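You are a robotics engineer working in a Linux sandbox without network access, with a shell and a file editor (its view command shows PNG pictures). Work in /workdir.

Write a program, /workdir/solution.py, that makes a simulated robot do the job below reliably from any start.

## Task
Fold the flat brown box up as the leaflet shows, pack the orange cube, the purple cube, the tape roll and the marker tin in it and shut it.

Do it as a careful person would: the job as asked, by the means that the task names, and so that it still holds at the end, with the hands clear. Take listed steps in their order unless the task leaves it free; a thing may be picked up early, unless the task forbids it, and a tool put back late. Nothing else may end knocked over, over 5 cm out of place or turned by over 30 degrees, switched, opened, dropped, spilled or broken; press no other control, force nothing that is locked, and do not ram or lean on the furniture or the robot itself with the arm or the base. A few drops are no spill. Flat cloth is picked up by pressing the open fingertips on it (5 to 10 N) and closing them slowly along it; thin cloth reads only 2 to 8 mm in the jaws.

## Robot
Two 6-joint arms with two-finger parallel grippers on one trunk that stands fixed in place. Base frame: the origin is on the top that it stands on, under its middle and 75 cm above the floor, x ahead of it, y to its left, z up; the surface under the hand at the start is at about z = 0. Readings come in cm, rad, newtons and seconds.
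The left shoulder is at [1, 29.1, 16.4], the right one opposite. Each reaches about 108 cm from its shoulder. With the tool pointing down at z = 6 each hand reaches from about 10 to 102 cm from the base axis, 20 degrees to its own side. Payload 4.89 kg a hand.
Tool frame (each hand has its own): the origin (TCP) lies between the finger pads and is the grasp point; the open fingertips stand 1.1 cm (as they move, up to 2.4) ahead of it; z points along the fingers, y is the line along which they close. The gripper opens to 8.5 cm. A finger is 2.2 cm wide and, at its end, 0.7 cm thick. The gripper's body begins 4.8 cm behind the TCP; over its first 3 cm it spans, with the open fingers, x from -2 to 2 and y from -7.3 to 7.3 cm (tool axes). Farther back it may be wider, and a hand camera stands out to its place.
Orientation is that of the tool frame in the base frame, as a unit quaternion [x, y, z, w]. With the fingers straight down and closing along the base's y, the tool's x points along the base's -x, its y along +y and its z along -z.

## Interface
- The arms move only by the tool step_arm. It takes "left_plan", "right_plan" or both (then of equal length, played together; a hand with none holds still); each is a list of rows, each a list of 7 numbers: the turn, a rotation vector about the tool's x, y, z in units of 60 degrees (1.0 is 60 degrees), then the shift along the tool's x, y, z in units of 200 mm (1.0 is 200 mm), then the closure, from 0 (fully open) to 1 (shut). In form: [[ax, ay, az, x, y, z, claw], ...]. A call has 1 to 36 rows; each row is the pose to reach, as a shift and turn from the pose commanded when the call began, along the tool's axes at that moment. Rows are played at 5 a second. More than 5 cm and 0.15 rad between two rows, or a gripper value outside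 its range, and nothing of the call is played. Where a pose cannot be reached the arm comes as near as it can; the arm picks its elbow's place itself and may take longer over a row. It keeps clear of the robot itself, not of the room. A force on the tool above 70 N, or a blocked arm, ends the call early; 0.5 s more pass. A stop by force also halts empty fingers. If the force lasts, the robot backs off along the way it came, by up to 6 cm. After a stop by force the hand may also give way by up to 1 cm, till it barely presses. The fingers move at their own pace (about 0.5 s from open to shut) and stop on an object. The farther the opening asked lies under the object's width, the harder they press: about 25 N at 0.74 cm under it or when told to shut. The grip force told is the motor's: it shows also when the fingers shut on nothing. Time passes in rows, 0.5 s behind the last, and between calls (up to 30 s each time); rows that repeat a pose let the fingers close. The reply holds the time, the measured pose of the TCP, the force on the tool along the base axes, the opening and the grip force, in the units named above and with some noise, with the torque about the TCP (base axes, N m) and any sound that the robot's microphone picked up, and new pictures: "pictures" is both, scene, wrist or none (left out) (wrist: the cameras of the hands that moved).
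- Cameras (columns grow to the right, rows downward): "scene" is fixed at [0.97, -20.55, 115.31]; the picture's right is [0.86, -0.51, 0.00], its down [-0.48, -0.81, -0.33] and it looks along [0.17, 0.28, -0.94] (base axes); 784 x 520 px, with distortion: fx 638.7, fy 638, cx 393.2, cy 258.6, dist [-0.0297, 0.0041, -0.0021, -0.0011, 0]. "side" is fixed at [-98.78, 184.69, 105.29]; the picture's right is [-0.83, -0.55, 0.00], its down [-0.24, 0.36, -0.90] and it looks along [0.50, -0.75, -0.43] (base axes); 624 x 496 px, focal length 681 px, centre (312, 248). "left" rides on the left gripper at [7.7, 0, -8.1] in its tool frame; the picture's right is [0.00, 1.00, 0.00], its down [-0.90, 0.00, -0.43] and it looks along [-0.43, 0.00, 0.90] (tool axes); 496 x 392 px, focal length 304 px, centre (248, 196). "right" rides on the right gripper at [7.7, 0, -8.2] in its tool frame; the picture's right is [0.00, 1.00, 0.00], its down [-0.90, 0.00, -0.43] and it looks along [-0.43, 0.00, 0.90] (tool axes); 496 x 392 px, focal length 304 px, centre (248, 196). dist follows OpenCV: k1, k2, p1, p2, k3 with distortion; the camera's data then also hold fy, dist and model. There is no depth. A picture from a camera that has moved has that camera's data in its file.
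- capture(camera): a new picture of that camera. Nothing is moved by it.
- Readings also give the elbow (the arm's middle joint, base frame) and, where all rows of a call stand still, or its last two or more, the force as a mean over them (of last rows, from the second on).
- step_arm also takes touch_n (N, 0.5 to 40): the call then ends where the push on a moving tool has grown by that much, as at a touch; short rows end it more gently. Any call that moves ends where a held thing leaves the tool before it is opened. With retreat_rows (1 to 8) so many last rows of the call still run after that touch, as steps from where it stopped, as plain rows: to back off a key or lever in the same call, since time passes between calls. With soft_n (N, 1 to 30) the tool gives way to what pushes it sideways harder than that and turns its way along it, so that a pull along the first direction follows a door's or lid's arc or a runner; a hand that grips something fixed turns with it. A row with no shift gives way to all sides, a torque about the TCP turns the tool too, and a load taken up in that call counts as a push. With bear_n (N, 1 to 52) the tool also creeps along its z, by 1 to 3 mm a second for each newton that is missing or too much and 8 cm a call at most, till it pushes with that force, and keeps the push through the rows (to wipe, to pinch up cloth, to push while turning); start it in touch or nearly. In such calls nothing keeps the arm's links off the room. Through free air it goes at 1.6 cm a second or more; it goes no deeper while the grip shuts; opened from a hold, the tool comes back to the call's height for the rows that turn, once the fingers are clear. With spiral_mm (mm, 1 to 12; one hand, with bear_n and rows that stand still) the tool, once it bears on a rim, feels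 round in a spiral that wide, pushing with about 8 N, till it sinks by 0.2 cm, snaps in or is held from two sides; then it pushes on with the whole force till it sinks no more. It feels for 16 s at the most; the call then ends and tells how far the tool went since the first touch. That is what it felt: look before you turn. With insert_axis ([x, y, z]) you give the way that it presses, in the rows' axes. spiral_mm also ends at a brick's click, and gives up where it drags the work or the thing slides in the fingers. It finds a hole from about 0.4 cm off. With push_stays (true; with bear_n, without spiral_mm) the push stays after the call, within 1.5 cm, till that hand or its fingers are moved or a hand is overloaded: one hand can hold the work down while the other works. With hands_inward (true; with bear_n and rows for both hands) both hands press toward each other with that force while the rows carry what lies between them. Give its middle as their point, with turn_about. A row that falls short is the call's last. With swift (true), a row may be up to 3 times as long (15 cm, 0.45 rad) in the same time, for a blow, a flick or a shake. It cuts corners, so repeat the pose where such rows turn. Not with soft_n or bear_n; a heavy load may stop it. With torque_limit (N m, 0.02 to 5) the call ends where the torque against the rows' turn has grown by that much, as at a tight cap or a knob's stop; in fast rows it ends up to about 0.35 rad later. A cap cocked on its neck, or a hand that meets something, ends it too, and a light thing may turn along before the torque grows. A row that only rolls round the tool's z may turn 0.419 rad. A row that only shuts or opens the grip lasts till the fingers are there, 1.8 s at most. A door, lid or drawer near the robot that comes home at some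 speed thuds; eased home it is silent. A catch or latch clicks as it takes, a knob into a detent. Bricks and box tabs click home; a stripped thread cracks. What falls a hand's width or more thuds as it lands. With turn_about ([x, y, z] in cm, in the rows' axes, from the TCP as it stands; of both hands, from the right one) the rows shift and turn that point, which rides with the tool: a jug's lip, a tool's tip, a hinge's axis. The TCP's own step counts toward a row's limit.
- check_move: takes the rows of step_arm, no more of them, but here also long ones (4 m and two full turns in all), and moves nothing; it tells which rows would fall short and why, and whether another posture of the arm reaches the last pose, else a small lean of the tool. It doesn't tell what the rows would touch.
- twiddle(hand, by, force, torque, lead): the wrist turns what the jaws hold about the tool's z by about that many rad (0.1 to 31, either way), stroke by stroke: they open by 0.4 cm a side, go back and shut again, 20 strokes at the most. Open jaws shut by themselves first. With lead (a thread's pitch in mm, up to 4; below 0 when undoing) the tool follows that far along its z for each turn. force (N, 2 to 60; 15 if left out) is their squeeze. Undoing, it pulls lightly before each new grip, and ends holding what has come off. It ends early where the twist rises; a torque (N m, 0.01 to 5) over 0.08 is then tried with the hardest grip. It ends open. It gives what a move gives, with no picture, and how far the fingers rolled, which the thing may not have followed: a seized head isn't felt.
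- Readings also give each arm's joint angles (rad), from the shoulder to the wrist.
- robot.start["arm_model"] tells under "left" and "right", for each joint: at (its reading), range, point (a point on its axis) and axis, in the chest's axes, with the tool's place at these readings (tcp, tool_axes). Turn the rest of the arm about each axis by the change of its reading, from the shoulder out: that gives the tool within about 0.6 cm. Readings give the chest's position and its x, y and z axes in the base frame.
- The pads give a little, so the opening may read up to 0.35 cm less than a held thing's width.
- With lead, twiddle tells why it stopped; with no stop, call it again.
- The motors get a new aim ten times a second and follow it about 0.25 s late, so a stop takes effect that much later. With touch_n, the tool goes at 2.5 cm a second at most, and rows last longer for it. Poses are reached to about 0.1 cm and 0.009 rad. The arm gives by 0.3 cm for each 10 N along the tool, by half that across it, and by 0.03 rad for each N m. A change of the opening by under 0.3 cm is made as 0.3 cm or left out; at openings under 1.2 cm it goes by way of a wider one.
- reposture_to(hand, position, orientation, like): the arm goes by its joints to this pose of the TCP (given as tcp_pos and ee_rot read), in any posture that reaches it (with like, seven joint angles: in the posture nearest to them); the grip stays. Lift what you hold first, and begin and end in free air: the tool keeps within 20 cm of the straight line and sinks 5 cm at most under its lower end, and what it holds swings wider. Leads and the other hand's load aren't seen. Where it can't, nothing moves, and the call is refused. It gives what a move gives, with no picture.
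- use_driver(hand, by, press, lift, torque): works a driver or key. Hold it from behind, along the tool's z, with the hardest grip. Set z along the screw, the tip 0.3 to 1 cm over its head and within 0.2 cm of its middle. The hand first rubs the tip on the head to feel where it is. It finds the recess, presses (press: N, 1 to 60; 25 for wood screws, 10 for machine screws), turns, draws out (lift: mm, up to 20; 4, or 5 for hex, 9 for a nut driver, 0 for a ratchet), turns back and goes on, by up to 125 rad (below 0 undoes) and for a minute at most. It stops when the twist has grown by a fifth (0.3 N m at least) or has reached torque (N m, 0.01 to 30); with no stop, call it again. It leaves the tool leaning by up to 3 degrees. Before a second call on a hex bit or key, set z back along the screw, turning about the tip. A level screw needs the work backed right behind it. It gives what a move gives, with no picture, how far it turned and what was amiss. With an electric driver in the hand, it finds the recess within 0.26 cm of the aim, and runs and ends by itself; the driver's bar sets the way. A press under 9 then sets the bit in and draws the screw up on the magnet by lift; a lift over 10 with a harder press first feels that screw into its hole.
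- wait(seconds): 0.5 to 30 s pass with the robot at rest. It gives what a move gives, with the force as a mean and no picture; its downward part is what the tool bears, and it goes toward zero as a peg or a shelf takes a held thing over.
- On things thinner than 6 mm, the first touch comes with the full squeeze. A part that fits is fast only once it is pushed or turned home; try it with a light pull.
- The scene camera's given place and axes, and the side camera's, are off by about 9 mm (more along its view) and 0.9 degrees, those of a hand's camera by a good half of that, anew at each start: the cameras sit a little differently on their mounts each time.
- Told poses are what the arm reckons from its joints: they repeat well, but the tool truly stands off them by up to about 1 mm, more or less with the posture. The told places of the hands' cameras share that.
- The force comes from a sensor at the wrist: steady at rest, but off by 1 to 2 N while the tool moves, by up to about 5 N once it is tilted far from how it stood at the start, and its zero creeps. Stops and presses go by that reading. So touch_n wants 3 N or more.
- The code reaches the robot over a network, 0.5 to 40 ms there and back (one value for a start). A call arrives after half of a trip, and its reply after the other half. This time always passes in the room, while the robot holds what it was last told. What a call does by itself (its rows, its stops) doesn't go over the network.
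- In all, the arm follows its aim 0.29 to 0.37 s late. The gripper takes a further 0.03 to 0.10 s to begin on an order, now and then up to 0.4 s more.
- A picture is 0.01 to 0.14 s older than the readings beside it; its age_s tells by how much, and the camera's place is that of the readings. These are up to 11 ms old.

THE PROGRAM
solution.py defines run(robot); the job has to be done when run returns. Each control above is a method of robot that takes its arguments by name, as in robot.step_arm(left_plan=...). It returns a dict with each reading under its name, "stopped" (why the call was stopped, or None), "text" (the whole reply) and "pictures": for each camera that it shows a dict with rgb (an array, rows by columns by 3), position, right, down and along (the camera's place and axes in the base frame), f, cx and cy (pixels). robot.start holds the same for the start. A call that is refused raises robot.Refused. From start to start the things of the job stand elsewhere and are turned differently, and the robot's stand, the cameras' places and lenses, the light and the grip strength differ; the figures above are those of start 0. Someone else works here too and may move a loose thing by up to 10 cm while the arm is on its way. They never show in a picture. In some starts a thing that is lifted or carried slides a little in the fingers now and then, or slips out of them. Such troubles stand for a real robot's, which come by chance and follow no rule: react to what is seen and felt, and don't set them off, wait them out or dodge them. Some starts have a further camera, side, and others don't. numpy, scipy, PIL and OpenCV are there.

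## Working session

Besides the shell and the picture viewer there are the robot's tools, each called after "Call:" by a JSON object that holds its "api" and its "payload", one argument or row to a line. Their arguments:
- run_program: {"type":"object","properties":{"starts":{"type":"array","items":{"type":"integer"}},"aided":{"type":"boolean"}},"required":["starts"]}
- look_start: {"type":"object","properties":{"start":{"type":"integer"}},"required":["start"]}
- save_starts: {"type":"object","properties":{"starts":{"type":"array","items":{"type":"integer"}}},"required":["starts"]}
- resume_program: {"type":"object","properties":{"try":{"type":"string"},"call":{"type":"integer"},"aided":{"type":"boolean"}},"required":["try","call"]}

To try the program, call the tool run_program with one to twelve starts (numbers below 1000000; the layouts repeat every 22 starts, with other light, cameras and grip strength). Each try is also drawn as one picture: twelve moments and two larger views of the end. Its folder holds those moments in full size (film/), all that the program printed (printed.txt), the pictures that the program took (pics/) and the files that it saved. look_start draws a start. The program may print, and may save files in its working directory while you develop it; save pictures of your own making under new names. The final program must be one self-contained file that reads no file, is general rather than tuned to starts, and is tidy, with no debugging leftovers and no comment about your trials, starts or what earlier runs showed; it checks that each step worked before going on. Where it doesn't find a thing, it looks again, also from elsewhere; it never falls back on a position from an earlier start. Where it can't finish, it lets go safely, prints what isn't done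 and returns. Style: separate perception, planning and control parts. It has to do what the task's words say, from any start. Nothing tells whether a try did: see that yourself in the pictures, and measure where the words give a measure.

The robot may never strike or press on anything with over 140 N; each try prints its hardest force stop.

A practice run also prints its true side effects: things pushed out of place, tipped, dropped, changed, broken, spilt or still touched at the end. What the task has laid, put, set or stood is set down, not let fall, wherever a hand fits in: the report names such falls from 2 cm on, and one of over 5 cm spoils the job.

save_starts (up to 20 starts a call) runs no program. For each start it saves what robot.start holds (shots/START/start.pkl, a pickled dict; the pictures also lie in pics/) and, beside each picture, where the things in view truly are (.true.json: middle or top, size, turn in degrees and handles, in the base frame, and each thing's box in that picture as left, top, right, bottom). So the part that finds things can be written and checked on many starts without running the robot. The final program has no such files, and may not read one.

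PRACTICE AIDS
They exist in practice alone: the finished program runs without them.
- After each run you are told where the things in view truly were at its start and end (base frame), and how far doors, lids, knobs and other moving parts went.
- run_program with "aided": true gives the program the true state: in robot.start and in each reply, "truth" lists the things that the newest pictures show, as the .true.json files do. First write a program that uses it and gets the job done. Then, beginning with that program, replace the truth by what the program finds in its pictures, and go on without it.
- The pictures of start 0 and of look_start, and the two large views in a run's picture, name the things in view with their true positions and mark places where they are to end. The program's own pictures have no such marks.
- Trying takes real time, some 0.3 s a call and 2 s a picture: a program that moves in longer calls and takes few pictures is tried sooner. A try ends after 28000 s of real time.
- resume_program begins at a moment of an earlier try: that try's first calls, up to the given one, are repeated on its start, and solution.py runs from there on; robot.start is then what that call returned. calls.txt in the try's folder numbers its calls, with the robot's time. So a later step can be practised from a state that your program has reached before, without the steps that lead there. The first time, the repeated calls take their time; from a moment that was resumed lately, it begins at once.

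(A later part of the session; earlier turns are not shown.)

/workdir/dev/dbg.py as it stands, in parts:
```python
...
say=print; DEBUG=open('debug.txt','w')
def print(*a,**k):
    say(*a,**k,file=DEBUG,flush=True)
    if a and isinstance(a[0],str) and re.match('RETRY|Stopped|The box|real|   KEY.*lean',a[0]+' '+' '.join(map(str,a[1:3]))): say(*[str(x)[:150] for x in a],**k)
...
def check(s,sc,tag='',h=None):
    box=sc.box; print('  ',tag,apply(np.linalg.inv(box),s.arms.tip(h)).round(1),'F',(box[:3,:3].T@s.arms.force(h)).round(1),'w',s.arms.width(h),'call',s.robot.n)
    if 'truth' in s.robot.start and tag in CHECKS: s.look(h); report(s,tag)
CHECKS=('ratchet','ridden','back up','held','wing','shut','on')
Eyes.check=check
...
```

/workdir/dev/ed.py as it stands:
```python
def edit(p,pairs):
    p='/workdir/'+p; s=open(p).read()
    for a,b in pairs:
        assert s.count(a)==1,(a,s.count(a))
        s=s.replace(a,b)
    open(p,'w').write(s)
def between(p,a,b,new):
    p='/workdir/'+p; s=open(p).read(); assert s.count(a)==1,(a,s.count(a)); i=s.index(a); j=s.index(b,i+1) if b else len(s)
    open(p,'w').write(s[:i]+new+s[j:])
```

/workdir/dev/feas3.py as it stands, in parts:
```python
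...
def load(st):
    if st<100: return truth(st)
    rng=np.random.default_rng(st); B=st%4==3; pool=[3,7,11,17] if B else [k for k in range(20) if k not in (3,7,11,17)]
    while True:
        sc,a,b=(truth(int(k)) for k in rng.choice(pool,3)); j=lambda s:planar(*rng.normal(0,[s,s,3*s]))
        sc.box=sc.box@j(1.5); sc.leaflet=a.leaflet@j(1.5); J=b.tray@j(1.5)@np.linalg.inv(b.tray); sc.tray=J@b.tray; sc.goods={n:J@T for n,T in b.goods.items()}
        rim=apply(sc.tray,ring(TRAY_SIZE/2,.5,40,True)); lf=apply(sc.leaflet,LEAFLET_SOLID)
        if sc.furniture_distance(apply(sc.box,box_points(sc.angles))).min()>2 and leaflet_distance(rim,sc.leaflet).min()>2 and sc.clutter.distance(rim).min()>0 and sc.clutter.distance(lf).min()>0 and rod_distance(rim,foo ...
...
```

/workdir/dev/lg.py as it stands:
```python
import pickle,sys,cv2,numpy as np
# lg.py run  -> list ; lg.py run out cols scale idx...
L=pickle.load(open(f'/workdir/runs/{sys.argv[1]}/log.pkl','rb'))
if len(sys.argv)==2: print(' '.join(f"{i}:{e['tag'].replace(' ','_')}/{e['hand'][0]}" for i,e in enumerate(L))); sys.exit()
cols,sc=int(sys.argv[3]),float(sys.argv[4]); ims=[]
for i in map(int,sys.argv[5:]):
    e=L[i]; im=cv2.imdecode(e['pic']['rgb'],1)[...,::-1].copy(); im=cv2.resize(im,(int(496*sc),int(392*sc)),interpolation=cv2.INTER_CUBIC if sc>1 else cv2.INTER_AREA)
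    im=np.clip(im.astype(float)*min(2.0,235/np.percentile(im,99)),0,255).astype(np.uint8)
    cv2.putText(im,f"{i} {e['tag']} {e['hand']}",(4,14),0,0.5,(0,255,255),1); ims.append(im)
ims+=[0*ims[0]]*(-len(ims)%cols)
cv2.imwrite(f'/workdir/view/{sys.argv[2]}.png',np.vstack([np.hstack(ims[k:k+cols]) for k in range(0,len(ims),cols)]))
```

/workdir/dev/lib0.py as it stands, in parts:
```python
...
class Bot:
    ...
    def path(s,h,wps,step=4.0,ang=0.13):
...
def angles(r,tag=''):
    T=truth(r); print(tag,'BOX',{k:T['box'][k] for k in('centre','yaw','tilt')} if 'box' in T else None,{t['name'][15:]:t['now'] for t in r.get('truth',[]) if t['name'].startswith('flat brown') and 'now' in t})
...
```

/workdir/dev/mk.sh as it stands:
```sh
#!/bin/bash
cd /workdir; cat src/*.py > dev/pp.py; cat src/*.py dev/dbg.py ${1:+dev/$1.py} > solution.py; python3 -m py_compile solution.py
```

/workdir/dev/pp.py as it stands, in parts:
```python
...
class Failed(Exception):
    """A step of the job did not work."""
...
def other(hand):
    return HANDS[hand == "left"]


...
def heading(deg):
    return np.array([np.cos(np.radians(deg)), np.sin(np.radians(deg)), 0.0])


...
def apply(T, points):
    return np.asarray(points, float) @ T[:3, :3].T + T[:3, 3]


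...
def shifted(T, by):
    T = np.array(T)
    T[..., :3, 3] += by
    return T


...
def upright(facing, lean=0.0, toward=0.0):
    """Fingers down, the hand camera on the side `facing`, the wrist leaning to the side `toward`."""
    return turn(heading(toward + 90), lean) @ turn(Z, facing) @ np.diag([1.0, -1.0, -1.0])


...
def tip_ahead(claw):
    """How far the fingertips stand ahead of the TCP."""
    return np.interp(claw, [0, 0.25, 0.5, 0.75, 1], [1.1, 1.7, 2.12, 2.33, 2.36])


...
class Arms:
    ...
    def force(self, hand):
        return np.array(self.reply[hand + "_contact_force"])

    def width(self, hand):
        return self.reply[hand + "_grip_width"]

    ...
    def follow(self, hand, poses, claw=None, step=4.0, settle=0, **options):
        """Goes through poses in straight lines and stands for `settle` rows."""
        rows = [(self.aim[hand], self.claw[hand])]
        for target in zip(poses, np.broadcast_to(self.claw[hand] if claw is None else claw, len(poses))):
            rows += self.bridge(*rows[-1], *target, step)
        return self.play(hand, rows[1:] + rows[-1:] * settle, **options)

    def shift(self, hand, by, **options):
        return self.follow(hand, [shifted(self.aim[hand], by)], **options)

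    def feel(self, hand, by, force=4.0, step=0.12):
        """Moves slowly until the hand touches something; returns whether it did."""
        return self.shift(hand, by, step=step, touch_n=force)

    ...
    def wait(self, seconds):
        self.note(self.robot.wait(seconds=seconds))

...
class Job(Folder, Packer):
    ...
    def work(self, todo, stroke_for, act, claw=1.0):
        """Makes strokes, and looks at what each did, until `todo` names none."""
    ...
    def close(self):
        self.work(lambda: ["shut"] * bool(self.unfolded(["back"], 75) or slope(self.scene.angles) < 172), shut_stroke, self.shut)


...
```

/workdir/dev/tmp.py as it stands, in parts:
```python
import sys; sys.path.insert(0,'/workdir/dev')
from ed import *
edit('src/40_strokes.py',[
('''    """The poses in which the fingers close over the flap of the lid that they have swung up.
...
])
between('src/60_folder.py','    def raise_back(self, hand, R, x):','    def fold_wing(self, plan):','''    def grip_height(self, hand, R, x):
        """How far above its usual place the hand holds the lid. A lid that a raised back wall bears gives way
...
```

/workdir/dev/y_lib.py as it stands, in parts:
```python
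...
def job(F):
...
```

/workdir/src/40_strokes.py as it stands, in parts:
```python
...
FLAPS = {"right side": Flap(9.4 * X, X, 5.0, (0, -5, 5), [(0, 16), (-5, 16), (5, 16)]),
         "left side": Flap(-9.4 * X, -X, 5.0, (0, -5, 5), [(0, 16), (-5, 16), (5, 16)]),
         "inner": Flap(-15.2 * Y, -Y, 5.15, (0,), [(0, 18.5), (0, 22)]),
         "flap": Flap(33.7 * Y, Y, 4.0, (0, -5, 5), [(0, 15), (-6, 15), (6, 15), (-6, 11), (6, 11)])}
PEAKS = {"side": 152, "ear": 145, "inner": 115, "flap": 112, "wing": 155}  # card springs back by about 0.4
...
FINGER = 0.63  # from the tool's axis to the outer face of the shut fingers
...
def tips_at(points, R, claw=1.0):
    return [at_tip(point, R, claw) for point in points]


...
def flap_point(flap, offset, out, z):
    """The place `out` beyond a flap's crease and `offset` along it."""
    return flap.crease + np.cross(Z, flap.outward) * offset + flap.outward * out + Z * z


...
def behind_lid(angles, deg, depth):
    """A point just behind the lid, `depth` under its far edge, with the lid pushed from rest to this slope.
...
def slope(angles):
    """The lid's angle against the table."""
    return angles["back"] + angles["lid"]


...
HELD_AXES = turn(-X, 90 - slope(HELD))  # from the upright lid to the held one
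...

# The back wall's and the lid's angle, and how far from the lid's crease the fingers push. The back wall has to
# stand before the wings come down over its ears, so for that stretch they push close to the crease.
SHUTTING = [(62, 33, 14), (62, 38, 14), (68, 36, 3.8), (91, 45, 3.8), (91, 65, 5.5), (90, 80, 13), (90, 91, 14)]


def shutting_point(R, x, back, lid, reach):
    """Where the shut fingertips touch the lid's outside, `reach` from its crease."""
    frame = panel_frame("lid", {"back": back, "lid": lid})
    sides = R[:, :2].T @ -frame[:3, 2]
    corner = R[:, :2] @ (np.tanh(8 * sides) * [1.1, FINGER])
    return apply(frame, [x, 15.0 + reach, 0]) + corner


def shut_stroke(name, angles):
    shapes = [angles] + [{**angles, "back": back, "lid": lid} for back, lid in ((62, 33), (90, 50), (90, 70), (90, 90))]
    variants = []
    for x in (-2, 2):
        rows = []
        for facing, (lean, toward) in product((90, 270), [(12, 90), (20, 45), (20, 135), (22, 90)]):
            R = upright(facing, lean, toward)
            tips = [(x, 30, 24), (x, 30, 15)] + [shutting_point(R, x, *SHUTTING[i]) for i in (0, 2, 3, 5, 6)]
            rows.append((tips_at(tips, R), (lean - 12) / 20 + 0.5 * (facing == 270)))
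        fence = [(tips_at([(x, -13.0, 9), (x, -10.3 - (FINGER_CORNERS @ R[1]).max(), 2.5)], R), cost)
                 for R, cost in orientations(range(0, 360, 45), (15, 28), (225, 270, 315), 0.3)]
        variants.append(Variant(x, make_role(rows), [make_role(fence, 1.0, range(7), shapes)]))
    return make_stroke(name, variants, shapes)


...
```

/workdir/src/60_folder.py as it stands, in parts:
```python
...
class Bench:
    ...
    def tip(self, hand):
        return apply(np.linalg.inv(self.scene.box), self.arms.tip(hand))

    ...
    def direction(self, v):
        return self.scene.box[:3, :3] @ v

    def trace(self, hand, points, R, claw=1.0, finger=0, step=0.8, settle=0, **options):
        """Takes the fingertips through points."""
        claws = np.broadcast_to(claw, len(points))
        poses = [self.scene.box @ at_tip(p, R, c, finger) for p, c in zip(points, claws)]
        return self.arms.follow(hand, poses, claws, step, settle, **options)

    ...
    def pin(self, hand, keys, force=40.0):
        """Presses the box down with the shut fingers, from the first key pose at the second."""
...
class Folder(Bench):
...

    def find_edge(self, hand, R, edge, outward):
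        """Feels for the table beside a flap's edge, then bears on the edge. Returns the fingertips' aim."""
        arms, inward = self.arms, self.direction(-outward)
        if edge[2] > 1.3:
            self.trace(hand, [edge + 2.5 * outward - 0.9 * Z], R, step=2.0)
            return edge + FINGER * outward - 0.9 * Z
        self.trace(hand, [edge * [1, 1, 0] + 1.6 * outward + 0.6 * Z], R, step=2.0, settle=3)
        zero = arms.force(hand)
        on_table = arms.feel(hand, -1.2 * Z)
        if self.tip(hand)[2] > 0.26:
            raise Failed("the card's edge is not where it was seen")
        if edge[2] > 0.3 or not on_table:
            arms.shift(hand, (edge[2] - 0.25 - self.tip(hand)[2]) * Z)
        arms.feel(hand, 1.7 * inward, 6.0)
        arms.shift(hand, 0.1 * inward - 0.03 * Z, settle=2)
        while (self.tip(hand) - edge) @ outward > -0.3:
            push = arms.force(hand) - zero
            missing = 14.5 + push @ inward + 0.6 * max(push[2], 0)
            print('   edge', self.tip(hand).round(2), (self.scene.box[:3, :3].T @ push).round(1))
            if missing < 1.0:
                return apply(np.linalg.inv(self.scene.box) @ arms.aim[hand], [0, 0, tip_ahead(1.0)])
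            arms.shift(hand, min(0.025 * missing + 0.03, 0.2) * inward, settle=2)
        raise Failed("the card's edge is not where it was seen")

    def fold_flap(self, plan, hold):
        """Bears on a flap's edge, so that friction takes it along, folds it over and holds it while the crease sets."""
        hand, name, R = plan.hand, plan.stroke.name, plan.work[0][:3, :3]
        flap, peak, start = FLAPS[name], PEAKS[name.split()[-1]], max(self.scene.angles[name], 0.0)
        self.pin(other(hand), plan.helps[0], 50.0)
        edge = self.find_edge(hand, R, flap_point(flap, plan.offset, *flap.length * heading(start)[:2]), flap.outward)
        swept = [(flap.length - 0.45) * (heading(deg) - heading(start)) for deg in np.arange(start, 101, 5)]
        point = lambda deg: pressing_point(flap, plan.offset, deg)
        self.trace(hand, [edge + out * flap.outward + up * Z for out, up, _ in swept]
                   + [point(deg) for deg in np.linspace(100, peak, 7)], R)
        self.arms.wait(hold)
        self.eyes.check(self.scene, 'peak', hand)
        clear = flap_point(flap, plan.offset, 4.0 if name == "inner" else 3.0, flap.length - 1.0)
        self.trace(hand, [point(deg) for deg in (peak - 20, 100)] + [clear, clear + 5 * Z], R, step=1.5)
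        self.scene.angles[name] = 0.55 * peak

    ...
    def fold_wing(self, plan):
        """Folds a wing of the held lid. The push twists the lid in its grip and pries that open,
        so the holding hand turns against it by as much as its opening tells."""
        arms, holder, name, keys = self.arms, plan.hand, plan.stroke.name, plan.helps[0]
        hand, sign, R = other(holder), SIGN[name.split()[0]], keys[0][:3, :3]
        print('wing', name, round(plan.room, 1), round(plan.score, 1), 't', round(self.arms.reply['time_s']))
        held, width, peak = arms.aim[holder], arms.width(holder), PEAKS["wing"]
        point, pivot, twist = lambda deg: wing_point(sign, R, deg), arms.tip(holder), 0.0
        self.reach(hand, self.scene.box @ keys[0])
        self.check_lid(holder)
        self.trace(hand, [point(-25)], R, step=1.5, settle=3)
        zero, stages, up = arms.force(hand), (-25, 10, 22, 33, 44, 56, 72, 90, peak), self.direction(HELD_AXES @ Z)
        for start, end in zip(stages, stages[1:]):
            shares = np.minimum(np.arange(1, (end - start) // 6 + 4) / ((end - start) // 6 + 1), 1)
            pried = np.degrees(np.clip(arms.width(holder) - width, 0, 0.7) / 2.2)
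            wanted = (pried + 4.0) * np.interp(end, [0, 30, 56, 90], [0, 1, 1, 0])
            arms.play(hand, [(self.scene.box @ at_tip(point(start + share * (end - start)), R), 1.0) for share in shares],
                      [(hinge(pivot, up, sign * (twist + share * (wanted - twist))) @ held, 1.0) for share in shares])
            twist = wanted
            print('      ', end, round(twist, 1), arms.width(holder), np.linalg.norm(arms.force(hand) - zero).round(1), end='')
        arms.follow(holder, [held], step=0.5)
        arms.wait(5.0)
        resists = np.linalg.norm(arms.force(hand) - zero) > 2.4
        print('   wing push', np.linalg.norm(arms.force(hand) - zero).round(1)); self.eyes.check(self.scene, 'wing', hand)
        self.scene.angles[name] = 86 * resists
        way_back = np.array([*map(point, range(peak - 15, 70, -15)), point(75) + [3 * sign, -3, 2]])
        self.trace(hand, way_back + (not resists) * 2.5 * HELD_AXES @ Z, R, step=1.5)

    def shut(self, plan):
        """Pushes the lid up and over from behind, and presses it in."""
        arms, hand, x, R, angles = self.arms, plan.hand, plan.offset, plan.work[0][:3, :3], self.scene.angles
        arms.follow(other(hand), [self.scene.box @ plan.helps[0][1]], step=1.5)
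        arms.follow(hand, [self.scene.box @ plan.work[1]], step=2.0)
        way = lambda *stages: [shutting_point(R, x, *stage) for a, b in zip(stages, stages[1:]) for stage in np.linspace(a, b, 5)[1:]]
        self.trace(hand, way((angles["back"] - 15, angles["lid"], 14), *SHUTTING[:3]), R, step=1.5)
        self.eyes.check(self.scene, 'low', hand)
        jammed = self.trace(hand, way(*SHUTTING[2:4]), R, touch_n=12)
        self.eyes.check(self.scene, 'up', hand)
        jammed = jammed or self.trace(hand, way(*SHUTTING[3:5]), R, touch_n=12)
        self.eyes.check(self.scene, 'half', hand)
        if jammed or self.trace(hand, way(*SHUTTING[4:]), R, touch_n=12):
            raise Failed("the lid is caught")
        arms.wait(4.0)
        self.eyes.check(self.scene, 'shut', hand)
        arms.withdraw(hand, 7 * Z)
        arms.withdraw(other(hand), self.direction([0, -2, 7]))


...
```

```bash
cd /workdir && awk '/^pack/{p=1} /^plan shut/{p=0} p' runs/086_start3/debug.txt | grep -v "view\|fit\|confirm " | cut -c1-170; python3 dev/lg.py 086_start8; python3 dev/lg.py 086_start3 | tr ' ' '\n' | tail -32 | tr '\n' ' '
```

```text
pack orange cube right 2.1 2.1 t 886
   pattern orange cube 1.0
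   took orange cube 3.38 23.9 [0.2 0.6 0.6]
      T confirm_box err=(0.0, -0.1, 0, 0)
   put orange cube [-3.73 -3.53  0.59] 3.38 [0.9 0.5 0.5]
   pattern orange cube 1.0
pack purple cube right 2.1 2.1 t 932
   pattern purple cube 1.0
   took purple cube 3.38 23.6 [0.7 0.2 1.2]
      T confirm_box err=(-0.1, -0.1, 0, 0)
   put purple cube [ 3.84 -3.65  0.48] 3.38 [0.8 1.1 1.1]
   pattern purple cube 1.0
pack tape roll right 2.3 1.1 t 981
   pattern tape roll 0.72
   took tape roll 5.05 23.0 [0.8 0.4 0.4]
      T confirm_box err=(-0.1, -0.1, 0, 0)
   put tape roll [3.92 3.93 0.47] 5.05 [1.3 0.7 1. ]
   pattern tape roll 0.84
pack marker tin right 2.3 1.4 t 1027
   pattern marker tin 1.0
   took marker tin 4.83 24.0 [1.3 0.1 0.4]
      T confirm_box err=(-0.1, -0.1, 0, 0)
   put marker tin [-4.02  4.02  0.49] 4.83 [1.8 0.8 0.5]
   pattern marker tin 1.0
   pattern orange cube 1.0
   pattern purple cube 1.0
   pattern tape roll 0.94
   pattern marker tin 1.0
  move to [14. 17.] -90.0 for shut 1.8
      T confirm_box err=(-0.2, -0.1, 0, 0)
     = find_box True call 434 log 78 ([14.1, 17.2], -90)
      T find_box back=41.1 err=(-0.1, 0.0, 0, 0) lid=19.6
0:survey/l 1:survey/l 2:survey/l 3:survey/l 4:survey/l 5:survey/l 6:survey/r 7:survey/r 8:survey/r 9:survey/r 10:survey/r 11:survey/r 12:survey/l 13:survey/l 14:survey/r 15:survey/r 16:confirm_box/l 17:confirm_box/r 18:inspect/r 19:confirm_box/l 20:inspect/l 21:confirm_box/l 22:confirm_box/r 23:inspect/r 24:confirm_box/l 25:confirm_box/r 26:inspect/l 27:confirm_box/l 28:confirm_box/r 29:inspect/l 30:confirm_box/l 31:inspect/l 32:confirm_box/l 33:confirm_box/r 34:inspect/r 35:confirm_box/l 36:inspect/r 37:confirm_box/l 38:confirm_box/r 39:inspect/r 40:confirm_box/l 41:confirm_box/r 42:inspect/l 43:confirm_box/l 44:confirm_box/r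 45:check/l 46:inspect/r 47:confirm_box/l 48:inspect/r 49:confirm_box/l 50:confirm_box/r 51:inspect/r 52:confirm_box/r 53:inspect/r 54:confirm_box/l 55:confirm_box/r 56:check/l 57:check/l 58:check/l 59:check/l 60:check/r 61:inspect/l 62:confirm_box/l 63:confirm_box/r 64:check/l 65:check/l 66:check/l 67:check/l 68:check/r 69:inspect/r 70:take/r 71:confirm_box/r 72:put/r 73:take/l 74:confirm_box/l 75:put/l 76:take/l 77:confirm_box/l 78:put/l 79:take/l 80:confirm_box/l 81:put/l 82:count_goods/l 83:confirm_box/l 84:confirm_box/r 85:inspect/l 86:confirm_box/l 87:confirm_box/r 88:inspect/l 89:confirm_box/l 90:confirm_box/r 91:inspect/l 92:confirm_box/l 93:confirm_box/r 94:inspect/l
59:check/l 60:check/l 61:check/r 62:check/r 63:inspect/l 64:take/r 65:confirm_box/r 66:put/r 67:take/r 68:confirm_box/r 69:put/r 70:take/r 71:confirm_box/r 72:put/r 73:take/r 74:confirm_box/r 75:put/r 76:count_goods/r 77:confirm_box/l 78:inspect/l 79:confirm_box/l 80:confirm_box/r 81:inspect/r 82:confirm_box/l 83:confirm_box/r 84:inspect/r 85:confirm_box/l 86:confirm_box/r 87:inspect/r 88:confirm_box/l 89:confirm_box/r 90:inspect/r 
```

```bash
cd /workdir && cat dev/ed.py && for k in inner flap; do echo $k; for f in runs/081*/printed.txt runs/086*/debug.txt; do grep -A8 "^plan $k" $f | grep -m1 " edge " | cut -c1-40; done; done; cat src/20_perception.py
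```

```text
def edit(p,pairs):
    p='/workdir/'+p; s=open(p).read()
    for a,b in pairs:
        assert s.count(a)==1,(a,s.count(a))
        s=s.replace(a,b)
    open(p,'w').write(s)
def between(p,a,b,new):
    p='/workdir/'+p; s=open(p).read(); assert s.count(a)==1,(a,s.count(a)); i=s.index(a); j=s.index(b,i+1) if b else len(s)
    open(p,'w').write(s[:i]+new+s[j:])
inner
   edge [ -0.04 -20.94   0.02] [ 0.7 -3.
   edge [ -0.09 -20.96   0.06] [-2.  -2.
   edge [ -0.01 -20.92  -0.01] [-1.7 -4.
   edge [  0.01 -21.03   0.05] [-0.1 -4.
   edge [  0.   -20.92   0.03] [-0.5 -4.
   edge [ -0.01 -20.87   0.06] [-0.7 -3.
   edge [ -0.04 -20.98   0.04] [-1.4 -4.
   edge [ -0.05 -20.92   0.05] [ 0.7 -3.
   edge [ -0.02 -21.03   0.04] [-0.9 -4.
   edge [  0.01 -20.96   0.03] [ 0.6 -4.
   edge [ -0.01 -20.95   0.08] [ 0.3 -4.
flap
   edge [-0.06 38.16 -0.24] [-0.6  5.3  
   edge [-5.   38.39  0.03] [1.9 3.  0.1
   edge [-5.04 38.29 -0.22] [0.2 3.9 1.3
   edge [-0.05 38.42  0.06] [1.3 4.9 2. 
   edge [-5.   38.27 -0.34] [0.4 5.1 0.6
   edge [ 0.   38.44 -0.27] [-0.2  3.6 -
   edge [ 0.01 37.63  0.04] [-0.2  4.  -
   edge [-0.03 38.34 -0.29] [-0.   5.1 -
   edge [-0.03 38.37  0.04] [1.  5.1 2. 
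   edge [-0.01 38.31 -0.21] [-0.1  5.3  
   edge [-0.   38.38 -0.28] [-0.6  4.   
# ======================================================================================
# Perception: pictures
# ======================================================================================
POST_BALLS = np.concatenate([np.linspace([*a, radius], [*b, radius], 2 + int(np.linalg.norm(np.subtract(b, a)) / 2.5))
                             for a, b, radius in POST])


def hidden_by(eye, points, balls, radii):
    """Which points lie behind some ball as seen from each eye."""
    rays, offsets = points - eye[..., None, :], balls - eye[..., None, :]
    lengths = np.linalg.norm(rays, axis=-1)[..., None]
    along = rays @ np.swapaxes(offsets, -1, -2) / lengths
    aside = (offsets ** 2).sum(-1)[..., None, :] - along ** 2
    return ((aside < radii ** 2) & (along > 2.5) & (along < lengths)).any(-1)


def grown(mask, pixels):
    """A mask grown, or shrunk, by so many pixels."""
    disc = cv2.getStructuringElement(cv2.MORPH_ELLIPSE, (2 * abs(pixels) + 1,) * 2)
    return (cv2.dilate if pixels > 0 else cv2.erode)(mask.astype(np.uint8), disc) > 0


class Sight:
    """A picture from a hand's camera: its pose, its colours against the table's, and what the robot hides."""

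    def __init__(self, hand, picture, mount, arm_balls, neutral=None):
        self.hand, rgb = hand, picture["rgb"]
        self.pose = pose(picture["position"], np.column_stack([picture[k] for k in ("right", "down", "along")])) @ mount
        self.f, self.centre = picture["f"], np.array([picture["cx"], picture["cy"]], np.float32)
        if picture.get("dist") is not None:
            lens = lambda fy: np.array([[self.f, 0, self.centre[0]], [0, fy, self.centre[1]], [0, 0, 1]])
            rgb = cv2.undistort(rgb, lens(picture["fy"]), np.array(picture["dist"], float), None, lens(self.f))
        self.hidden = self.robot_mask(rgb.shape[:2], arm_balls)
        red, green, blue = np.moveaxis(np.log(cv2.GaussianBlur(rgb.astype(np.float32), (0, 0), 0.8) + 4), -1, 0)
        light, tints = (red + green + blue) / 3, np.array([red - blue, green - (red + blue) / 2])
        white = np.percentile(light[~self.hidden], 85)
        self.neutral = np.median(tints[:, ~self.hidden & (light > white - 0.1)], 1) if neutral is None else neutral
        self.light, (self.warmth, self.greenness) = light - white, tints - self.neutral[:, None, None]

    def robot_mask(self, shape, arm_balls):
        rows, columns = np.mgrid[1.5:shape[0]:4, 1.5:shape[1]:4]
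        rays = np.stack([columns - self.centre[0], rows - self.centre[1], self.f + 0 * rows], -1).reshape(-1, 3)
        balls = np.concatenate([*arm_balls, POST_BALLS[:, :3]])
        radii = np.concatenate([RADII + 0.3 + 0.7 * ~GRIPPER] * len(arm_balls) + [POST_BALLS[:, 3] + 1.0])
        mask = hidden_by(self.pose[:3, 3], apply(self.pose, rays), balls, radii).reshape(rows.shape)
        return grown(cv2.resize(mask.astype(np.uint8), shape[::-1], interpolation=cv2.INTER_NEAREST), 4)

    def local(self, points):
        return (points - self.pose[:3, 3]) @ self.pose[:3, :3]

    def pixels(self, local):
        return local[..., :2] * (self.f / np.maximum(local[..., 2:], 0.5)) + self.centre

    def read(self, image, pixels):
        """The image's values at some pixels; zero beyond its border."""
        padded, at = np.pad(image, 1), np.clip(pixels + 1.5, 0, np.add(image.shape[::-1], 1)).astype(int)
        return padded[at[..., 1], at[..., 0]]

    def shadow(self, solids):
        """The mask that some convex solids cover, each given by points on its edges."""
        mask = np.zeros(self.hidden.shape, np.uint8)
        for points in map(self.local, solids):
            points = points[points[:, 2] > 2]
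            if len(points) > 2:
                cv2.fillConvexPoly(mask, cv2.convexHull((4 * self.pixels(points)).round().astype(np.int32)), 1, shift=2)
        return mask > 0

    def evidence(self, mask, unknown=False):
        """+1 where the mask holds, -1 where it does not, and 0 where that cannot be seen."""
        return (2 * mask.astype(np.float32) - 1) * ~(self.hidden | unknown)


# ======================================================================================
# Perception: finding things by their colours
# ======================================================================================
# A pattern is a set of points on and around a thing, each with a sign: whether its colour shows there.
# A perfect match counts 1; `least` is what a match must count.
Pattern = namedtuple("Pattern", "points signs colour least")


def ring(radii, z, count, square=False):
    """Points on an ellipse or a rectangle."""
    around = np.array([heading(deg)[:2] for deg in np.linspace(0, 360, count, endpoint=False)])
    around = np.clip(around * 1.5, -1, 1) if square else around
    return np.column_stack([around * radii, np.full(count, z)])


def pattern(on, off, colour, least):
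    on, off = np.concatenate(on), np.concatenate(off)
    return Pattern(np.concatenate([on, off]), np.repeat([1 / len(on), -1 / len(off)], [len(on), len(off)]) / 2, colour, least)


def leaflet_pattern():
    """The leaflet's four pictures in full brown."""
    board = np.array([-Y, LEAFLET_UP, LEAFLET_FACE])
    prints = [(-9.8, 4.7, 5.2, 3.3), (10.5, 4.5, 3.8, 3.7), (-15.1, 21.6, 4.0, 1.5), (15.6, 14.3, 4.0, 2.1)]
    rings = lambda wider: [(ring(np.add(half, wider), 0, 12) + [u, v, 0]) @ board for u, v, *half in prints]
    return pattern(rings(-1.0), rings(1.2), lambda sight: sight.warmth > 0.3, 0.5)


def cube_pattern(colour):
    return pattern([ring(1.55, 3.4, 24, True)], [ring(1.0, 3.4, 16, True), ring(2.2, 3.4, 8, True)], colour, 0.4)


PATTERNS = {
    "leaflet": leaflet_pattern(),
    "tray": pattern([ring(TRAY_SIZE / 2 - 1.2, 0.8, 36, True)], [ring(TRAY_SIZE / 2 + 1.5, 0.8, 36, True)],
                    lambda sight: (sight.warmth < -0.12) & (sight.light < -0.4), 0.6),
    "orange cube": cube_pattern(lambda sight: sight.warmth - 2 * sight.greenness > 0.8),
    "purple cube": cube_pattern(lambda sight: (sight.greenness < -0.17) & (sight.warmth < 0.1)),
    "tape roll": pattern([ring(2.1, 1.9, 16), ring(1.8, 1.9, 16)], [ring(1.1, 1.9, 16), ring(3.0, 1.9, 16)],
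                         lambda sight: sight.warmth < -0.6, 0.4),
    "marker tin": pattern([ring(2.1, 2.9, 16), ring(1.4, 2.9, 16)], [ring(2.9, 2.9, 16), ring(3.4, 2.9, 16)],
                          lambda sight: (sight.light > -0.5) & (np.abs(sight.warmth) < 0.17), 0.62),
}


def lattice_scores(sights, images, points, signs, frame, axes):
    """How well signed points agree with the sights' evidence in each pose of a lattice (x, y, yaw) about a frame."""
    offsets = np.stack(np.meshgrid(axes[0], axes[1], [0], indexing="ij"), -1).reshape(-1, 1, 3)
    scores = np.zeros((len(offsets), len(axes[2])))
    for (sight, image), (k, yaw) in product(zip(sights, images), enumerate(axes[2])):
        turned = sight.local(apply(frame, points @ turn(Z, yaw).T)).astype(np.float32)
        scores[:, k] += sight.read(image, sight.pixels(turned + (offsets @ sight.pose[:3, :3]).astype(np.float32))) @ signs
    return scores.reshape([len(axis) for axis in axes])


def best_poses(sights, images, points, signs, frame, spans, steps, count=1):
    """The poses at the highest peaks of those scores."""
    axes = [step * np.arange(-(span // step), span // step + 1) for span, step in zip(spans, steps)]
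    scores = lattice_scores(sights, images, points, signs, frame, axes)
    peaks = np.argwhere(scores == ndimage.maximum_filter(scores, 5))
    peaks = peaks[np.argsort(-scores[tuple(peaks.T)], kind="stable")[:count]]
    return [shifted(frame, [axes[0][i], axes[1][j], 0]) @ planar(0, 0, axes[2][k]) for i, j, k in peaks]


def find_pattern(sights, name, frame, spans, steps):
    """The pose of a thing near a frame, judged by the sights that show that place; None if it is not there."""
    points, signs, colour, least = PATTERNS[name]
    images, best = [sight.evidence(colour(sight)) for sight in sights], (None, least)
    soft = lambda cm: [cv2.GaussianBlur(image, (0, 0), cm * sight.f / sight.pose[2, 3]) for sight, image in zip(sights, images)]
    for rough in best_poses(sights, soft(steps[0] / 4), points, signs, frame, spans, steps, 3):
        fine = best_poses(sights, soft(steps[0] / 4), points, signs, rough, np.minimum(spans, steps), np.divide(steps, 5))[0]
        values = np.array([sight.read(image, sight.pixels(sight.local(apply(fine, points)))) for sight, image in zip(sights, images)])
        seen = np.abs(values) @ np.abs(signs)
        match = (values @ signs)[seen > 0.6].sum() / max(seen[seen > 0.6].sum(), 0.8)
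        best = max(best, (fine, match), key=lambda entry: entry[1])
    print('   pattern', name, round(best[1], 2))
    return best[0]


# ======================================================================================
# Perception: the box, by its outline against the table
# ======================================================================================
SLABS = {name: np.concatenate([edge_points(panel.outline, 3.0, z) for z in (0, CARD)]) for name, panel in PANELS.items()}
Outline = namedtuple("Outline", "sight evidence distance")
Fit = namedtuple("Fit", "box angles mounts agreement length overlap")


def lineage(name):
    return [name] + lineage(PANELS[name].parent) if name else []


def card_outline(sight, leaflet):
    """Where a sight shows card, and each pixel's signed distance from the card's edge."""
    card = grown(grown(sight.warmth > 0.17, 1), -1)
    unknown = sight.hidden | (sight.shadow([apply(leaflet, LEAFLET_SOLID)]) if leaflet is not None else False)
    card = card[tuple(ndimage.distance_transform_edt(unknown, return_distances=False, return_indices=True))]
    depth = lambda mask: np.clip(cv2.distanceTransform(mask.astype(np.uint8), cv2.DIST_L2, 5) - 0.5, 0, 300)
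    return Outline(sight, sight.evidence(card, unknown), cv2.GaussianBlur(depth(~card) - depth(card), (0, 0), 1.0))


def rim_misfits(outline, slabs):
    """Points on the model's outline in a sight: their places, their panels' numbers, the normals of the planes
    that graze them from the camera, how far they lie outside the card that is seen, and a pixel's size there."""
    sight, edges = outline.sight, [np.zeros((0, 7))]
    for number, corners in enumerate(map(sight.local, slabs)):
        corners = corners[corners[:, 2] > 2]
        if len(corners) > 2:
            hull = corners[cv2.convexHull(sight.pixels(corners).astype(np.float32), returnPoints=False)[:, 0]]
            edges.append(np.column_stack([hull, np.roll(hull, -1, 0) - hull, np.full(len(hull), number)]))
    starts, sides, panels = np.split(np.concatenate(edges), [3, 6], 1)
    planes, counts = np.cross(sides, starts), (np.linalg.norm(sides, axis=1) / 0.5).round().astype(int)
    planes /= np.linalg.norm(planes[:, :2], axis=1, keepdims=True) + 1e-9
    edge = np.repeat(np.arange(len(starts)), counts)
    points = starts[edge] + sides[edge] * ((np.arange(len(edge)) - (np.cumsum(counts) - counts)[edge] + 0.5) / counts[edge])[:, None]
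    kept = np.ones(len(edge), bool)
    for probes, depth in ((points, 0.03), (points + 0.5 * planes[edge] * [1, 1, 0], 0.0)):
        kept &= sight.read(outline.evidence, sight.pixels(probes)) != 0
        kept &= (np.maximum.reduceat(probes @ planes.T, np.unique(panels, return_index=True)[1], 1) > -depth).all(1)
    points, edge, scale = points[kept], edge[kept], points[kept, 2] / sight.f
    misfits = ndimage.map_coordinates(outline.distance, sight.pixels(points).T[::-1], order=1, mode="nearest") * scale
    return apply(sight.pose, points), panels[edge, 0].astype(int), planes[edge] @ sight.pose[:3, :3].T, misfits, scale


def fit_box(outlines, box, angles, spreads, sway=10.0, loose_mounts=False):
    """Fits the box's outline to what is seen. Its pose may change by about `sway`, the creases in `spreads` by
    about so many degrees, and the hand cameras' mounts if they are loose. The card's edge may seem a little off."""
    names, told = list(spreads), [outline.sight.pose for outline in outlines]
    carried = np.array([[name in lineage(panel) for name in names] for panel in PANELS], float)
    priors = np.array([sway, sway, 3 * sway, 0.7, *spreads.values()] + [0.5 if loose_mounts else 1e-6] * 12)
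    x, rad = np.zeros(len(priors)), np.pi / 180
    for reach in (3.0, 3.0, 2.0, 1.5, 1.0, 0.7, 0.5, 0.4, 0.3, 0.25, 0.2, 0.2, 0.2):
        placed = shifted(box, [*x[:2], 0]) @ planar(0, 0, x[2])
        bent = {**angles, **{name: angles[name] + change for name, change in zip(names, x[4:])}}
        mounts = {hand: pose(m[:3], Rotation.from_rotvec(rad * m[3:]).as_matrix()) for hand, m in zip(HANDS, x[-12:].reshape(2, 6))}
        frames = {name: placed @ panel_frame(name, bent) for name in PANELS}
        slabs, rows, misfits = [apply(frames[name], SLABS[name]) for name in PANELS], [], []
        for outline, start in zip(outlines, told):
            eye = outline.sight.pose = start @ mounts[outline.sight.hand]
            points, panels, normals, misfit, scale = rim_misfits(outline, slabs)
            about = lambda point: rad * np.cross(points - point, normals)
            creases = [about(apply(frames[name], PANELS[name].point)) @ frames[name][:3, :3] @ PANELS[name].axis for name in names]
            camera = -np.column_stack([normals @ eye[:3, :3], about(eye[:3, 3]) @ eye[:3, :3]])
            rows.append(np.column_stack([normals[:, :2], about(placed[:3, 3])[:, 2], scale,
                                         np.reshape(creases, (len(names), len(points))).T * carried[panels],
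                                         *(camera * (outline.sight.hand == hand) for hand in HANDS)]))
            misfits.append(misfit + scale * x[3])
        rows, misfits = np.concatenate(rows), np.concatenate(misfits)
        weighted = rows.T / (1 + (misfits / reach) ** 2) ** 2 / max(0.3, reach) ** 2
        x -= np.linalg.solve(weighted @ rows + np.diag(priors ** -2), weighted @ misfits + x / priors ** 2)
    overlap = sum(outline.evidence[outline.sight.shadow(slabs)].sum() for outline in outlines)
    for outline, start in zip(outlines, told):
        outline.sight.pose = start
    card = sum((outline.evidence > 0).sum() for outline in outlines)
    return Fit(placed, bent, mounts, (np.abs(misfits) < 0.35).sum() / max(len(misfits), 1), len(misfits) / 2, overlap / max(card, 1))


def box_candidates(outlines, angles, frame, spans, count):
    """Poses near a frame in which the box would cover much of the card that is seen."""
    points = np.concatenate([apply(panel_frame(name, angles), edge_points(middle + share * (panel.outline - middle), 5.0, CARD))
                             for name, panel in PANELS.items() for middle in [panel.outline.mean(0)]
                             for share in ((0.85, 0.4) if name in ("floor", "lid") else (0.6,))])
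    return best_poses([outline.sight for outline in outlines], [outline.evidence for outline in outlines],
                      points, np.ones(len(points)), frame, spans, (2, 2, 8), count)


# ======================================================================================
# Perception: whatever else stands on the table
# ======================================================================================
class Clutter:
    """A map of the table's taken cells. What stands on them counts as `height` tall."""
    XS, YS = np.arange(-20.0, 100), np.arange(-110.0, 110)

    def __init__(self, taken, height):
        self.height, self.distances = height, np.minimum(ndimage.distance_transform_edt(~taken), 99.0) - 0.5

    def cleared(self, middle, radius):
        """The map with the cells round a place left free."""
        return Clutter((self.distances < 0) & (np.linalg.norm(GROUND - middle, axis=-1) > radius), self.height)

    def distance(self, points):
        cells = np.moveaxis(points[..., :2] - [self.XS[0], self.YS[0]], -1, 0).reshape(2, -1)
        aside = ndimage.map_coordinates(self.distances, cells, order=1, mode="nearest").reshape(points.shape[:-1])
        above = points[..., 2] - self.height
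        return np.where(above > 0, np.hypot(np.maximum(aside, 0), above), aside)


GROUND = np.stack(np.meshgrid(Clutter.XS, Clutter.YS, [0.0], indexing="ij"), -1)[:, :, 0]


def find_clutter(sights, known):
    """Maps the places that sharp edges enclose in most sights of them. `known` are solids that explain theirs."""
    taken, seen = np.zeros((2, *GROUND.shape[:2]))
    for sight in sights:
        light = cv2.GaussianBlur(np.maximum(sight.light, -1.5), (0, 0), 1.2)
        unknown = sight.hidden | grown(sight.shadow(known), 9)
        tape = grown((sight.warmth < -0.6) & (sight.light > -1.2), 7)
        things = ((np.hypot(*np.gradient(light)) > 0.035) | (light < -1.3)) & ~unknown & ~tape
        things = ndimage.binary_fill_holes(grown(things, 5))
        local = sight.local(GROUND)
        weight = sight.read(~unknown, sight.pixels(local)) * (sight.pose[2, 3] / np.linalg.norm(local, axis=-1)) ** 4
        taken, seen = taken + weight * sight.read(things, sight.pixels(local)), seen + weight
    clear_of_robot = (GROUND[..., 0] > TABLE_REAR + 3) & (rod_distance(GROUND, footprints(9.0)) > 4.5)
    return Clutter((taken > 0.6 * seen) & (seen > 0.05) & clear_of_robot, 9.0)
```

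```bash
cd /workdir && cat > /tmp/e1.py <<'EOF'
import sys; sys.path.insert(0,'/workdir/dev')
from ed import *
between('src/60_folder.py','    def find_edge(','        swept = [','''    def find_edge(self, hand, R, flap, offset, deg):
        """Feels for the edge of a flap that stands at about this angle, and returns the angle that it has.
        A flap that is a little off the table meets the fingers' thicker part, so they try again higher up."""
        arms, inward = self.arms, self.direction(-flap.outward)
        edge = flap_point(flap, offset, *flap.length * heading(deg)[:2])
        self.trace(hand, [edge * [1, 1, 0] + 1.6 * flap.outward + 0.6 * Z], R, step=2.0, settle=3)
        zero, beyond = arms.force(hand), lambda: (self.tip(hand) - edge) @ flap.outward
        on_table = arms.feel(hand, -1.2 * Z)
        if self.tip(hand)[2] > 0.26:
            raise Failed("the card's edge is not where it was seen")
        if edge[2] > 0.3 or not on_table:
            arms.shift(hand, (edge[2] - 0.25 - self.tip(hand)[2]) * Z)
        for _ in range(4):
            if not arms.feel(hand, (beyond() + 0.1) * inward, 6.0) or beyond() < FINGER + 0.24:
                break
            arms.follow(hand, [shifted(arms.aim[hand], by - 0.3 * inward) for by in (0 * Z, 0.25 * Z)], settle=1)
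            deg += np.degrees(0.3 / flap.length)
            print('   higher', self.tip(hand).round(2), deg)
        arms.shift(hand, 0.1 * inward - 0.03 * Z, settle=2)
        while beyond() > -0.3:
            push = arms.force(hand) - zero
            missing = 14.5 + push @ inward + 0.6 * max(push[2], 0)
            print('   edge', self.tip(hand).round(2), (self.scene.box[:3, :3].T @ push).round(1))
            if missing < 1.0:
                return deg
            arms.shift(hand, min(0.025 * missing + 0.03, 0.2) * inward, settle=2)
        raise Failed("the card's edge is not where it was seen")

    def fold_flap(self, plan, hold):
        """Bears on a flap's edge, so that friction takes it along, folds it over and holds it while the crease sets."""
        hand, name, R = plan.hand, plan.stroke.name, plan.work[0][:3, :3]
        flap, peak, start = FLAPS[name], PEAKS[name.split()[-1]], max(self.scene.angles[name], 0.0)
        self.pin(other(hand), plan.helps[0], 47.0)
        if start > 15:
            edge = flap_point(flap, plan.offset, *flap.length * heading(start)[:2]) + FINGER * flap.outward - 0.9 * Z
            self.trace(hand, [edge + 2.0 * flap.outward], R, step=2.0)
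        else:
            start = self.find_edge(hand, R, flap, plan.offset, start)
            edge = apply(np.linalg.inv(self.scene.box) @ self.arms.aim[hand], [0, 0, tip_ahead(1.0)])
''')
between('src/40_strokes.py',"# The back wall's and the lid's angle, and how far",'def shutting_point','''# The back wall's and the lid's angle, and how far from the lid's crease the fingers push. The back wall has to
# stand before the wings come down over its ears, so for that stretch they push close to the crease.
SHUTTING = [(62, 28, 14), (66, 30, 1.3), (90, 36, 1.3), (91, 55, 3.0), (91, 65, 5.5), (90, 80, 13), (90, 91, 14)]


''')
between('src/40_strokes.py','def shut_stroke','        fence = [','''def swinging_way(angles, x):
    """The fingertips' way down behind the lid, and on with its edge until it stands upright."""
    way = [behind_lid(angles, deg, 4.5) + [x, 1.3, 0] for deg in np.linspace(min(slope(angles), 89), 90, 8)]
    return [way[0] + [0, 3.5, 9], way[0] + [0, 3.5, 0], *way]


def shut_stroke(name, angles):
    shapes = [angles] + [{**angles, "back": back, "lid": lid} for back, lid in ((62, 33), (90, 50), (90, 70), (90, 90))]
    variants = []
    for x in (-2, 2):
        rows, behind = [], swinging_way(angles, x)[:2]
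        for facing, (lean, toward) in product((90, 270), [(12, 90), (20, 45), (20, 135), (22, 90)]):
            R = upright(facing, lean, toward)
            tips = behind + [shutting_point(R, x, *SHUTTING[i]) for i in (0, 1, 2, 5, 6)]
            rows.append((tips_at(tips, R), (lean - 12) / 20 + 0.5 * (facing == 270)))
''')
between('src/60_folder.py','    def shut(self, plan):','        arms.wait(4.0)','''    def shut(self, plan):
        """Pushes the lid up and over from behind, and presses it in."""
        arms, hand, x, R = self.arms, plan.hand, plan.offset, plan.work[0][:3, :3]
        way = lambda stages: [shutting_point(R, x, *stage) for a, b in zip(stages, stages[1:]) for stage in np.linspace(a, b, 5)]
        arms.follow(other(hand), [self.scene.box @ plan.helps[0][1]], step=1.5)
        for points in (swinging_way(self.scene.angles, x) + way(SHUTTING[:2]), way(SHUTTING[1:3]), way(SHUTTING[2:5]), way(SHUTTING[4:])):
            if self.trace(hand, points, R, touch_n=15.0):
                raise Failed("the lid is caught")
            self.eyes.check(self.scene, 'push', hand)
''')
edit('src/60_folder.py',[('''        arms.follow(holder, [held], step=0.5)
''','''        arms.follow(holder, [held], step=0.5, settle=1)
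        t=arms.feel(hand, self.direction(HELD_AXES @ [-0.3 * sign, 0.6, 0]), 3.5); print('   deeper',t,arms.width(holder))
''')])
edit('dev/dbg.py',[("'shut','on')","'shut','on','push')")])
EOF
python3 /tmp/e1.py && grep -n "def fold_flap" -A22 src/60_folder.py; for r in 086_start8 086_start6 086_start15 086_start3; do python3 - <<EOF
import pickle
L=pickle.load(open('/workdir/runs/$r/log.pkl','rb'))
print('$r',' '.join(f"{i}:{e['tag'][:4]}@{e['call']}" for i,e in enumerate(L) if i>len(L)-20))
EOF
done
```

```text
243:    def fold_flap(self, plan, hold):
244-        """Bears on a flap's edge, so that friction takes it along, folds it over and holds it while the crease sets."""
245-        hand, name, R = plan.hand, plan.stroke.name, plan.work[0][:3, :3]
246-        flap, peak, start = FLAPS[name], PEAKS[name.split()[-1]], max(self.scene.angles[name], 0.0)
247-        self.pin(other(hand), plan.helps[0], 47.0)
248-        if start > 15:
249-            edge = flap_point(flap, plan.offset, *flap.length * heading(start)[:2]) + FINGER * flap.outward - 0.9 * Z
250-            self.trace(hand, [edge + 2.0 * flap.outward], R, step=2.0)
251-        else:
252-            start = self.find_edge(hand, R, flap, plan.offset, start)
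253-            edge = apply(np.linalg.inv(self.scene.box) @ self.arms.aim[hand], [0, 0, tip_ahead(1.0)])
254-        swept = [(flap.length - 0.45) * (heading(deg) - heading(start)) for deg in np.arange(start, 101, 5)]
255-        point = lambda deg: pressing_point(flap, plan.offset, deg)
256-        self.trace(hand, [edge + out * flap.outward + up * Z for out, up, _ in swept]
257-                   + [point(deg) for deg in np.linspace(100, peak, 7)], R)
258-        self.arms.wait(hold)
259-        self.eyes.check(self.scene, 'peak', hand)
260-        clear = flap_point(flap, plan.offset, 4.0 if name == "inner" else 3.0, flap.length - 1.0)
261-        self.trace(hand, [point(deg) for deg in (peak - 20, 100)] + [clear, clear + 5 * Z], R, step=1.5)
262-        self.scene.angles[name] = 0.55 * peak
263-
264-    def fold_ear(self, plan):
265-        hand, name, R = plan.hand, plan.stroke.name, plan.work[0][:3, :3]
086_start8 76:take@432 77:conf@438 78:put@443 79:take@445 80:conf@451 81:put@456 82:coun@458 83:conf@461 84:conf@462 85:insp@470 86:conf@473 87:conf@474 88:insp@482 89:conf@485 90:conf@486 91:insp@494 92:conf@497 93:conf@498 94:insp@506
086_start6 15:surv@41 16:surv@45 17:conf@49 18:conf@50 19:insp@67 20:conf@70 21:insp@77 22:conf@81 23:conf@82 24:insp@100 25:conf@103 26:conf@104 27:insp@120 28:conf@123 29:conf@124 30:insp@141 31:conf@144 32:conf@145 33:insp@161
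086_start15 89:conf@507 90:put@512 91:coun@514 92:conf@516 93:insp@523 94:conf@528 95:conf@529 96:insp@537 97:conf@540 98:conf@541 99:insp@549 100:conf@552 101:conf@553 102:insp@560 103:conf@562 104:insp@569 105:conf@572 106:conf@573 107:insp@581
086_start3 72:put@408 73:take@411 74:conf@417 75:put@422 76:coun@424 77:conf@427 78:insp@434 79:conf@437 80:conf@438 81:insp@447 82:conf@450 83:conf@451 84:insp@460 85:conf@464 86:conf@465 87:insp@474 88:conf@477 89:conf@478 90:insp@487
```

```bash
cd /workdir && cat > /tmp/e1.py <<'EOF'
import sys; sys.path.insert(0,'/workdir/dev')
from ed import *
edit('src/60_folder.py',[('''            arms.shift(hand, (edge[2] - 0.25 - self.tip(hand)[2]) * Z)
        for _ in range(4):
            if not arms.feel(hand, (beyond() + 0.1) * inward, 6.0) or beyond() < FINGER + 0.24:
                break
''','''            arms.shift(hand, (edge[2] - np.interp(deg, [8, 14], [0.25, 0.9]) - self.tip(hand)[2]) * Z)
        while arms.feel(hand, (beyond() + 0.1) * inward, 6.0) and beyond() > FINGER + 0.24 and deg < 10:
'''),("missing = 14.5 + push","missing = 14.5 - deg / 5 + push"),("if start > 15:","if start > 30:")])
EOF
python3 /tmp/e1.py && cat > dev/t_shut.py <<'EOF'
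def go(job):
    job.close(); say('done')
EOF
python3 dev/res.py 086_start8 84 t_shut && bash dev/mk.sh state
```

```text
resume at call 462 confirm_box
```

Call:
{"api": "resume_program", "payload": {
  "try": "086_start8",
  "call": 462,
  "aided": true
}}

```text
start 8: the program ran to its end; ended at 1232 s after 54 calls; force stops 0; side effects: none; picture: runs/087_start8/film.png
truly, at the start (base frame, cm): flat brown box middle [10.9, 21.5, 0.2], turned -23.0 degrees; orange cube middle [1.5, -16.3, 2.1], turned 23.0 degrees; flat brown box inside top [11.0, 21.6, 0.3], turned -23.0 degrees; purple cube middle [10.6, -13.7, 2.1], turned 11.0 degrees; marker tin middle [13.5, -23.8, 1.9], turned 16.0 degrees; test lamp switch middle [41.7, -41.1, 3.0], turned to 7.0 degrees (shut -7.0, open 7.0); violet test lamp middle [43.6, -38.6, 4.2], turned 142.0 degrees; tracker power switch middle [44.5, -55.0, 5.1], turned to -7.0 degrees (shut -7.0, open 7.0); flat box leaflet middle [47.3, 18.7, 13.3], turned -84.0 degrees; log key middle [44.5, -60.0, 4.8], slid to -0.0 (shut 0.0, open 0.5); blue marker box middle [66.5, -47.0, 3.4], turned -102.0 degrees; mailer box lid middle [74.0, 5.3, 7.5], turned to -0.0 degrees (shut 0.0, open 125.0); large mailer box middle [77.2, 5.2, 4.1], turned -91.0 degrees
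truly, at the end (base frame, cm): flat brown box middle [29.4, -14.3, 0.2], turned 14.0 degrees; orange cube middle [26.7, -18.3, 2.0], turned 44.0 degrees; flat brown box inside top [29.4, -14.1, 0.3], turned 14.0 degrees; purple cube middle [34.0, -16.6, 2.0], turned 58.0 degrees; tape roll middle [25.0, -11.5, 1.3], turned 13.0 degrees; marker tin middle [32.1, -9.8, 1.8], turned -91.0 degrees; flat brown box wall top middle [31.7, -23.6, 5.2], turned to 88.6 degrees (shut 90.0, open 0.0); flat brown box front wall middle [31.8, -23.9, 2.7], turned to 89.4 degrees (shut 90.0, open 0.0); flat brown box inner wall middle [31.6, -23.2, 2.7], turned to 90.5 degrees (shut 90.0, open 0.0); flat brown box left front ear middle [25.4, -25.2, 2.7], turned to 89.6 degrees (shut 90.0, open 0.0); flat brown box right side middle [38.6, -12.0, 2.7], turned to 89.1 degrees (shut 90.0, open 0.0); flat brown box lid flap middle [23.5, 9.1, 17.8], turned to 103.7 degrees (shut 90.0, open 0.0); violet test lamp middle [43.6, -38.6, 4.2], turned 142.0 degrees; flat brown box left side middle [20.2, -16.6, 2.7], turned to 89.1 degrees (shut 90.0, open 0.0); flat brown box left lid wing middle [16.0, 1.9, 11.0], turned to 85.6 degrees (shut 90.0, open 0.0); flat brown box lid middle [24.5, 5.4, 9.6], turned to 29.1 degrees (shut 90.0, open 0.0)
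truly, parts that move: test lamp switch turns from -7 (shut) to 7 (open) degrees: 7 at the start, 7 to 7 on the way, 7 at the end; tracker power switch turns from -7 (shut) to 7 (open) degrees: -7 at the start, -7 to -7 on the way, -7 at the end; log key slides from 0 (shut) to 5 (open) mm: -0 at the start, -0 to -0 on the way, -0 at the end; mailer box lid turns from 0 (shut) to 125 (open) degrees: -0 at the start, -0 to -0 on the way, -0 at the end; flat brown box right back ear turns from 90 (shut) to 0 (open) degrees: 0 at the start, -23 to 149.2 on the way, 84.2 at the end; flat brown box right side turns from 90 (shut) to 0 (open) degrees: 0 at the start, 0 to 144.5 on the way, 89.1 at the end; flat brown box right lid wing turns from 90 (shut) to 0 (open) degrees: 0 at the start, 0 to 148.3 on the way, 80.3 at the end; flat brown box back wall turns from 90 (shut) to 0 (open) degrees: -0 at the start, -2 to 90.5 on the way, 48.6 at the end
RETRY the lid is caught
RETRY the lid is caught
RETRY the lid is caught
RETRY the lid is caught
FAILED shut: the lid is caught
real 211.33469009399414
```

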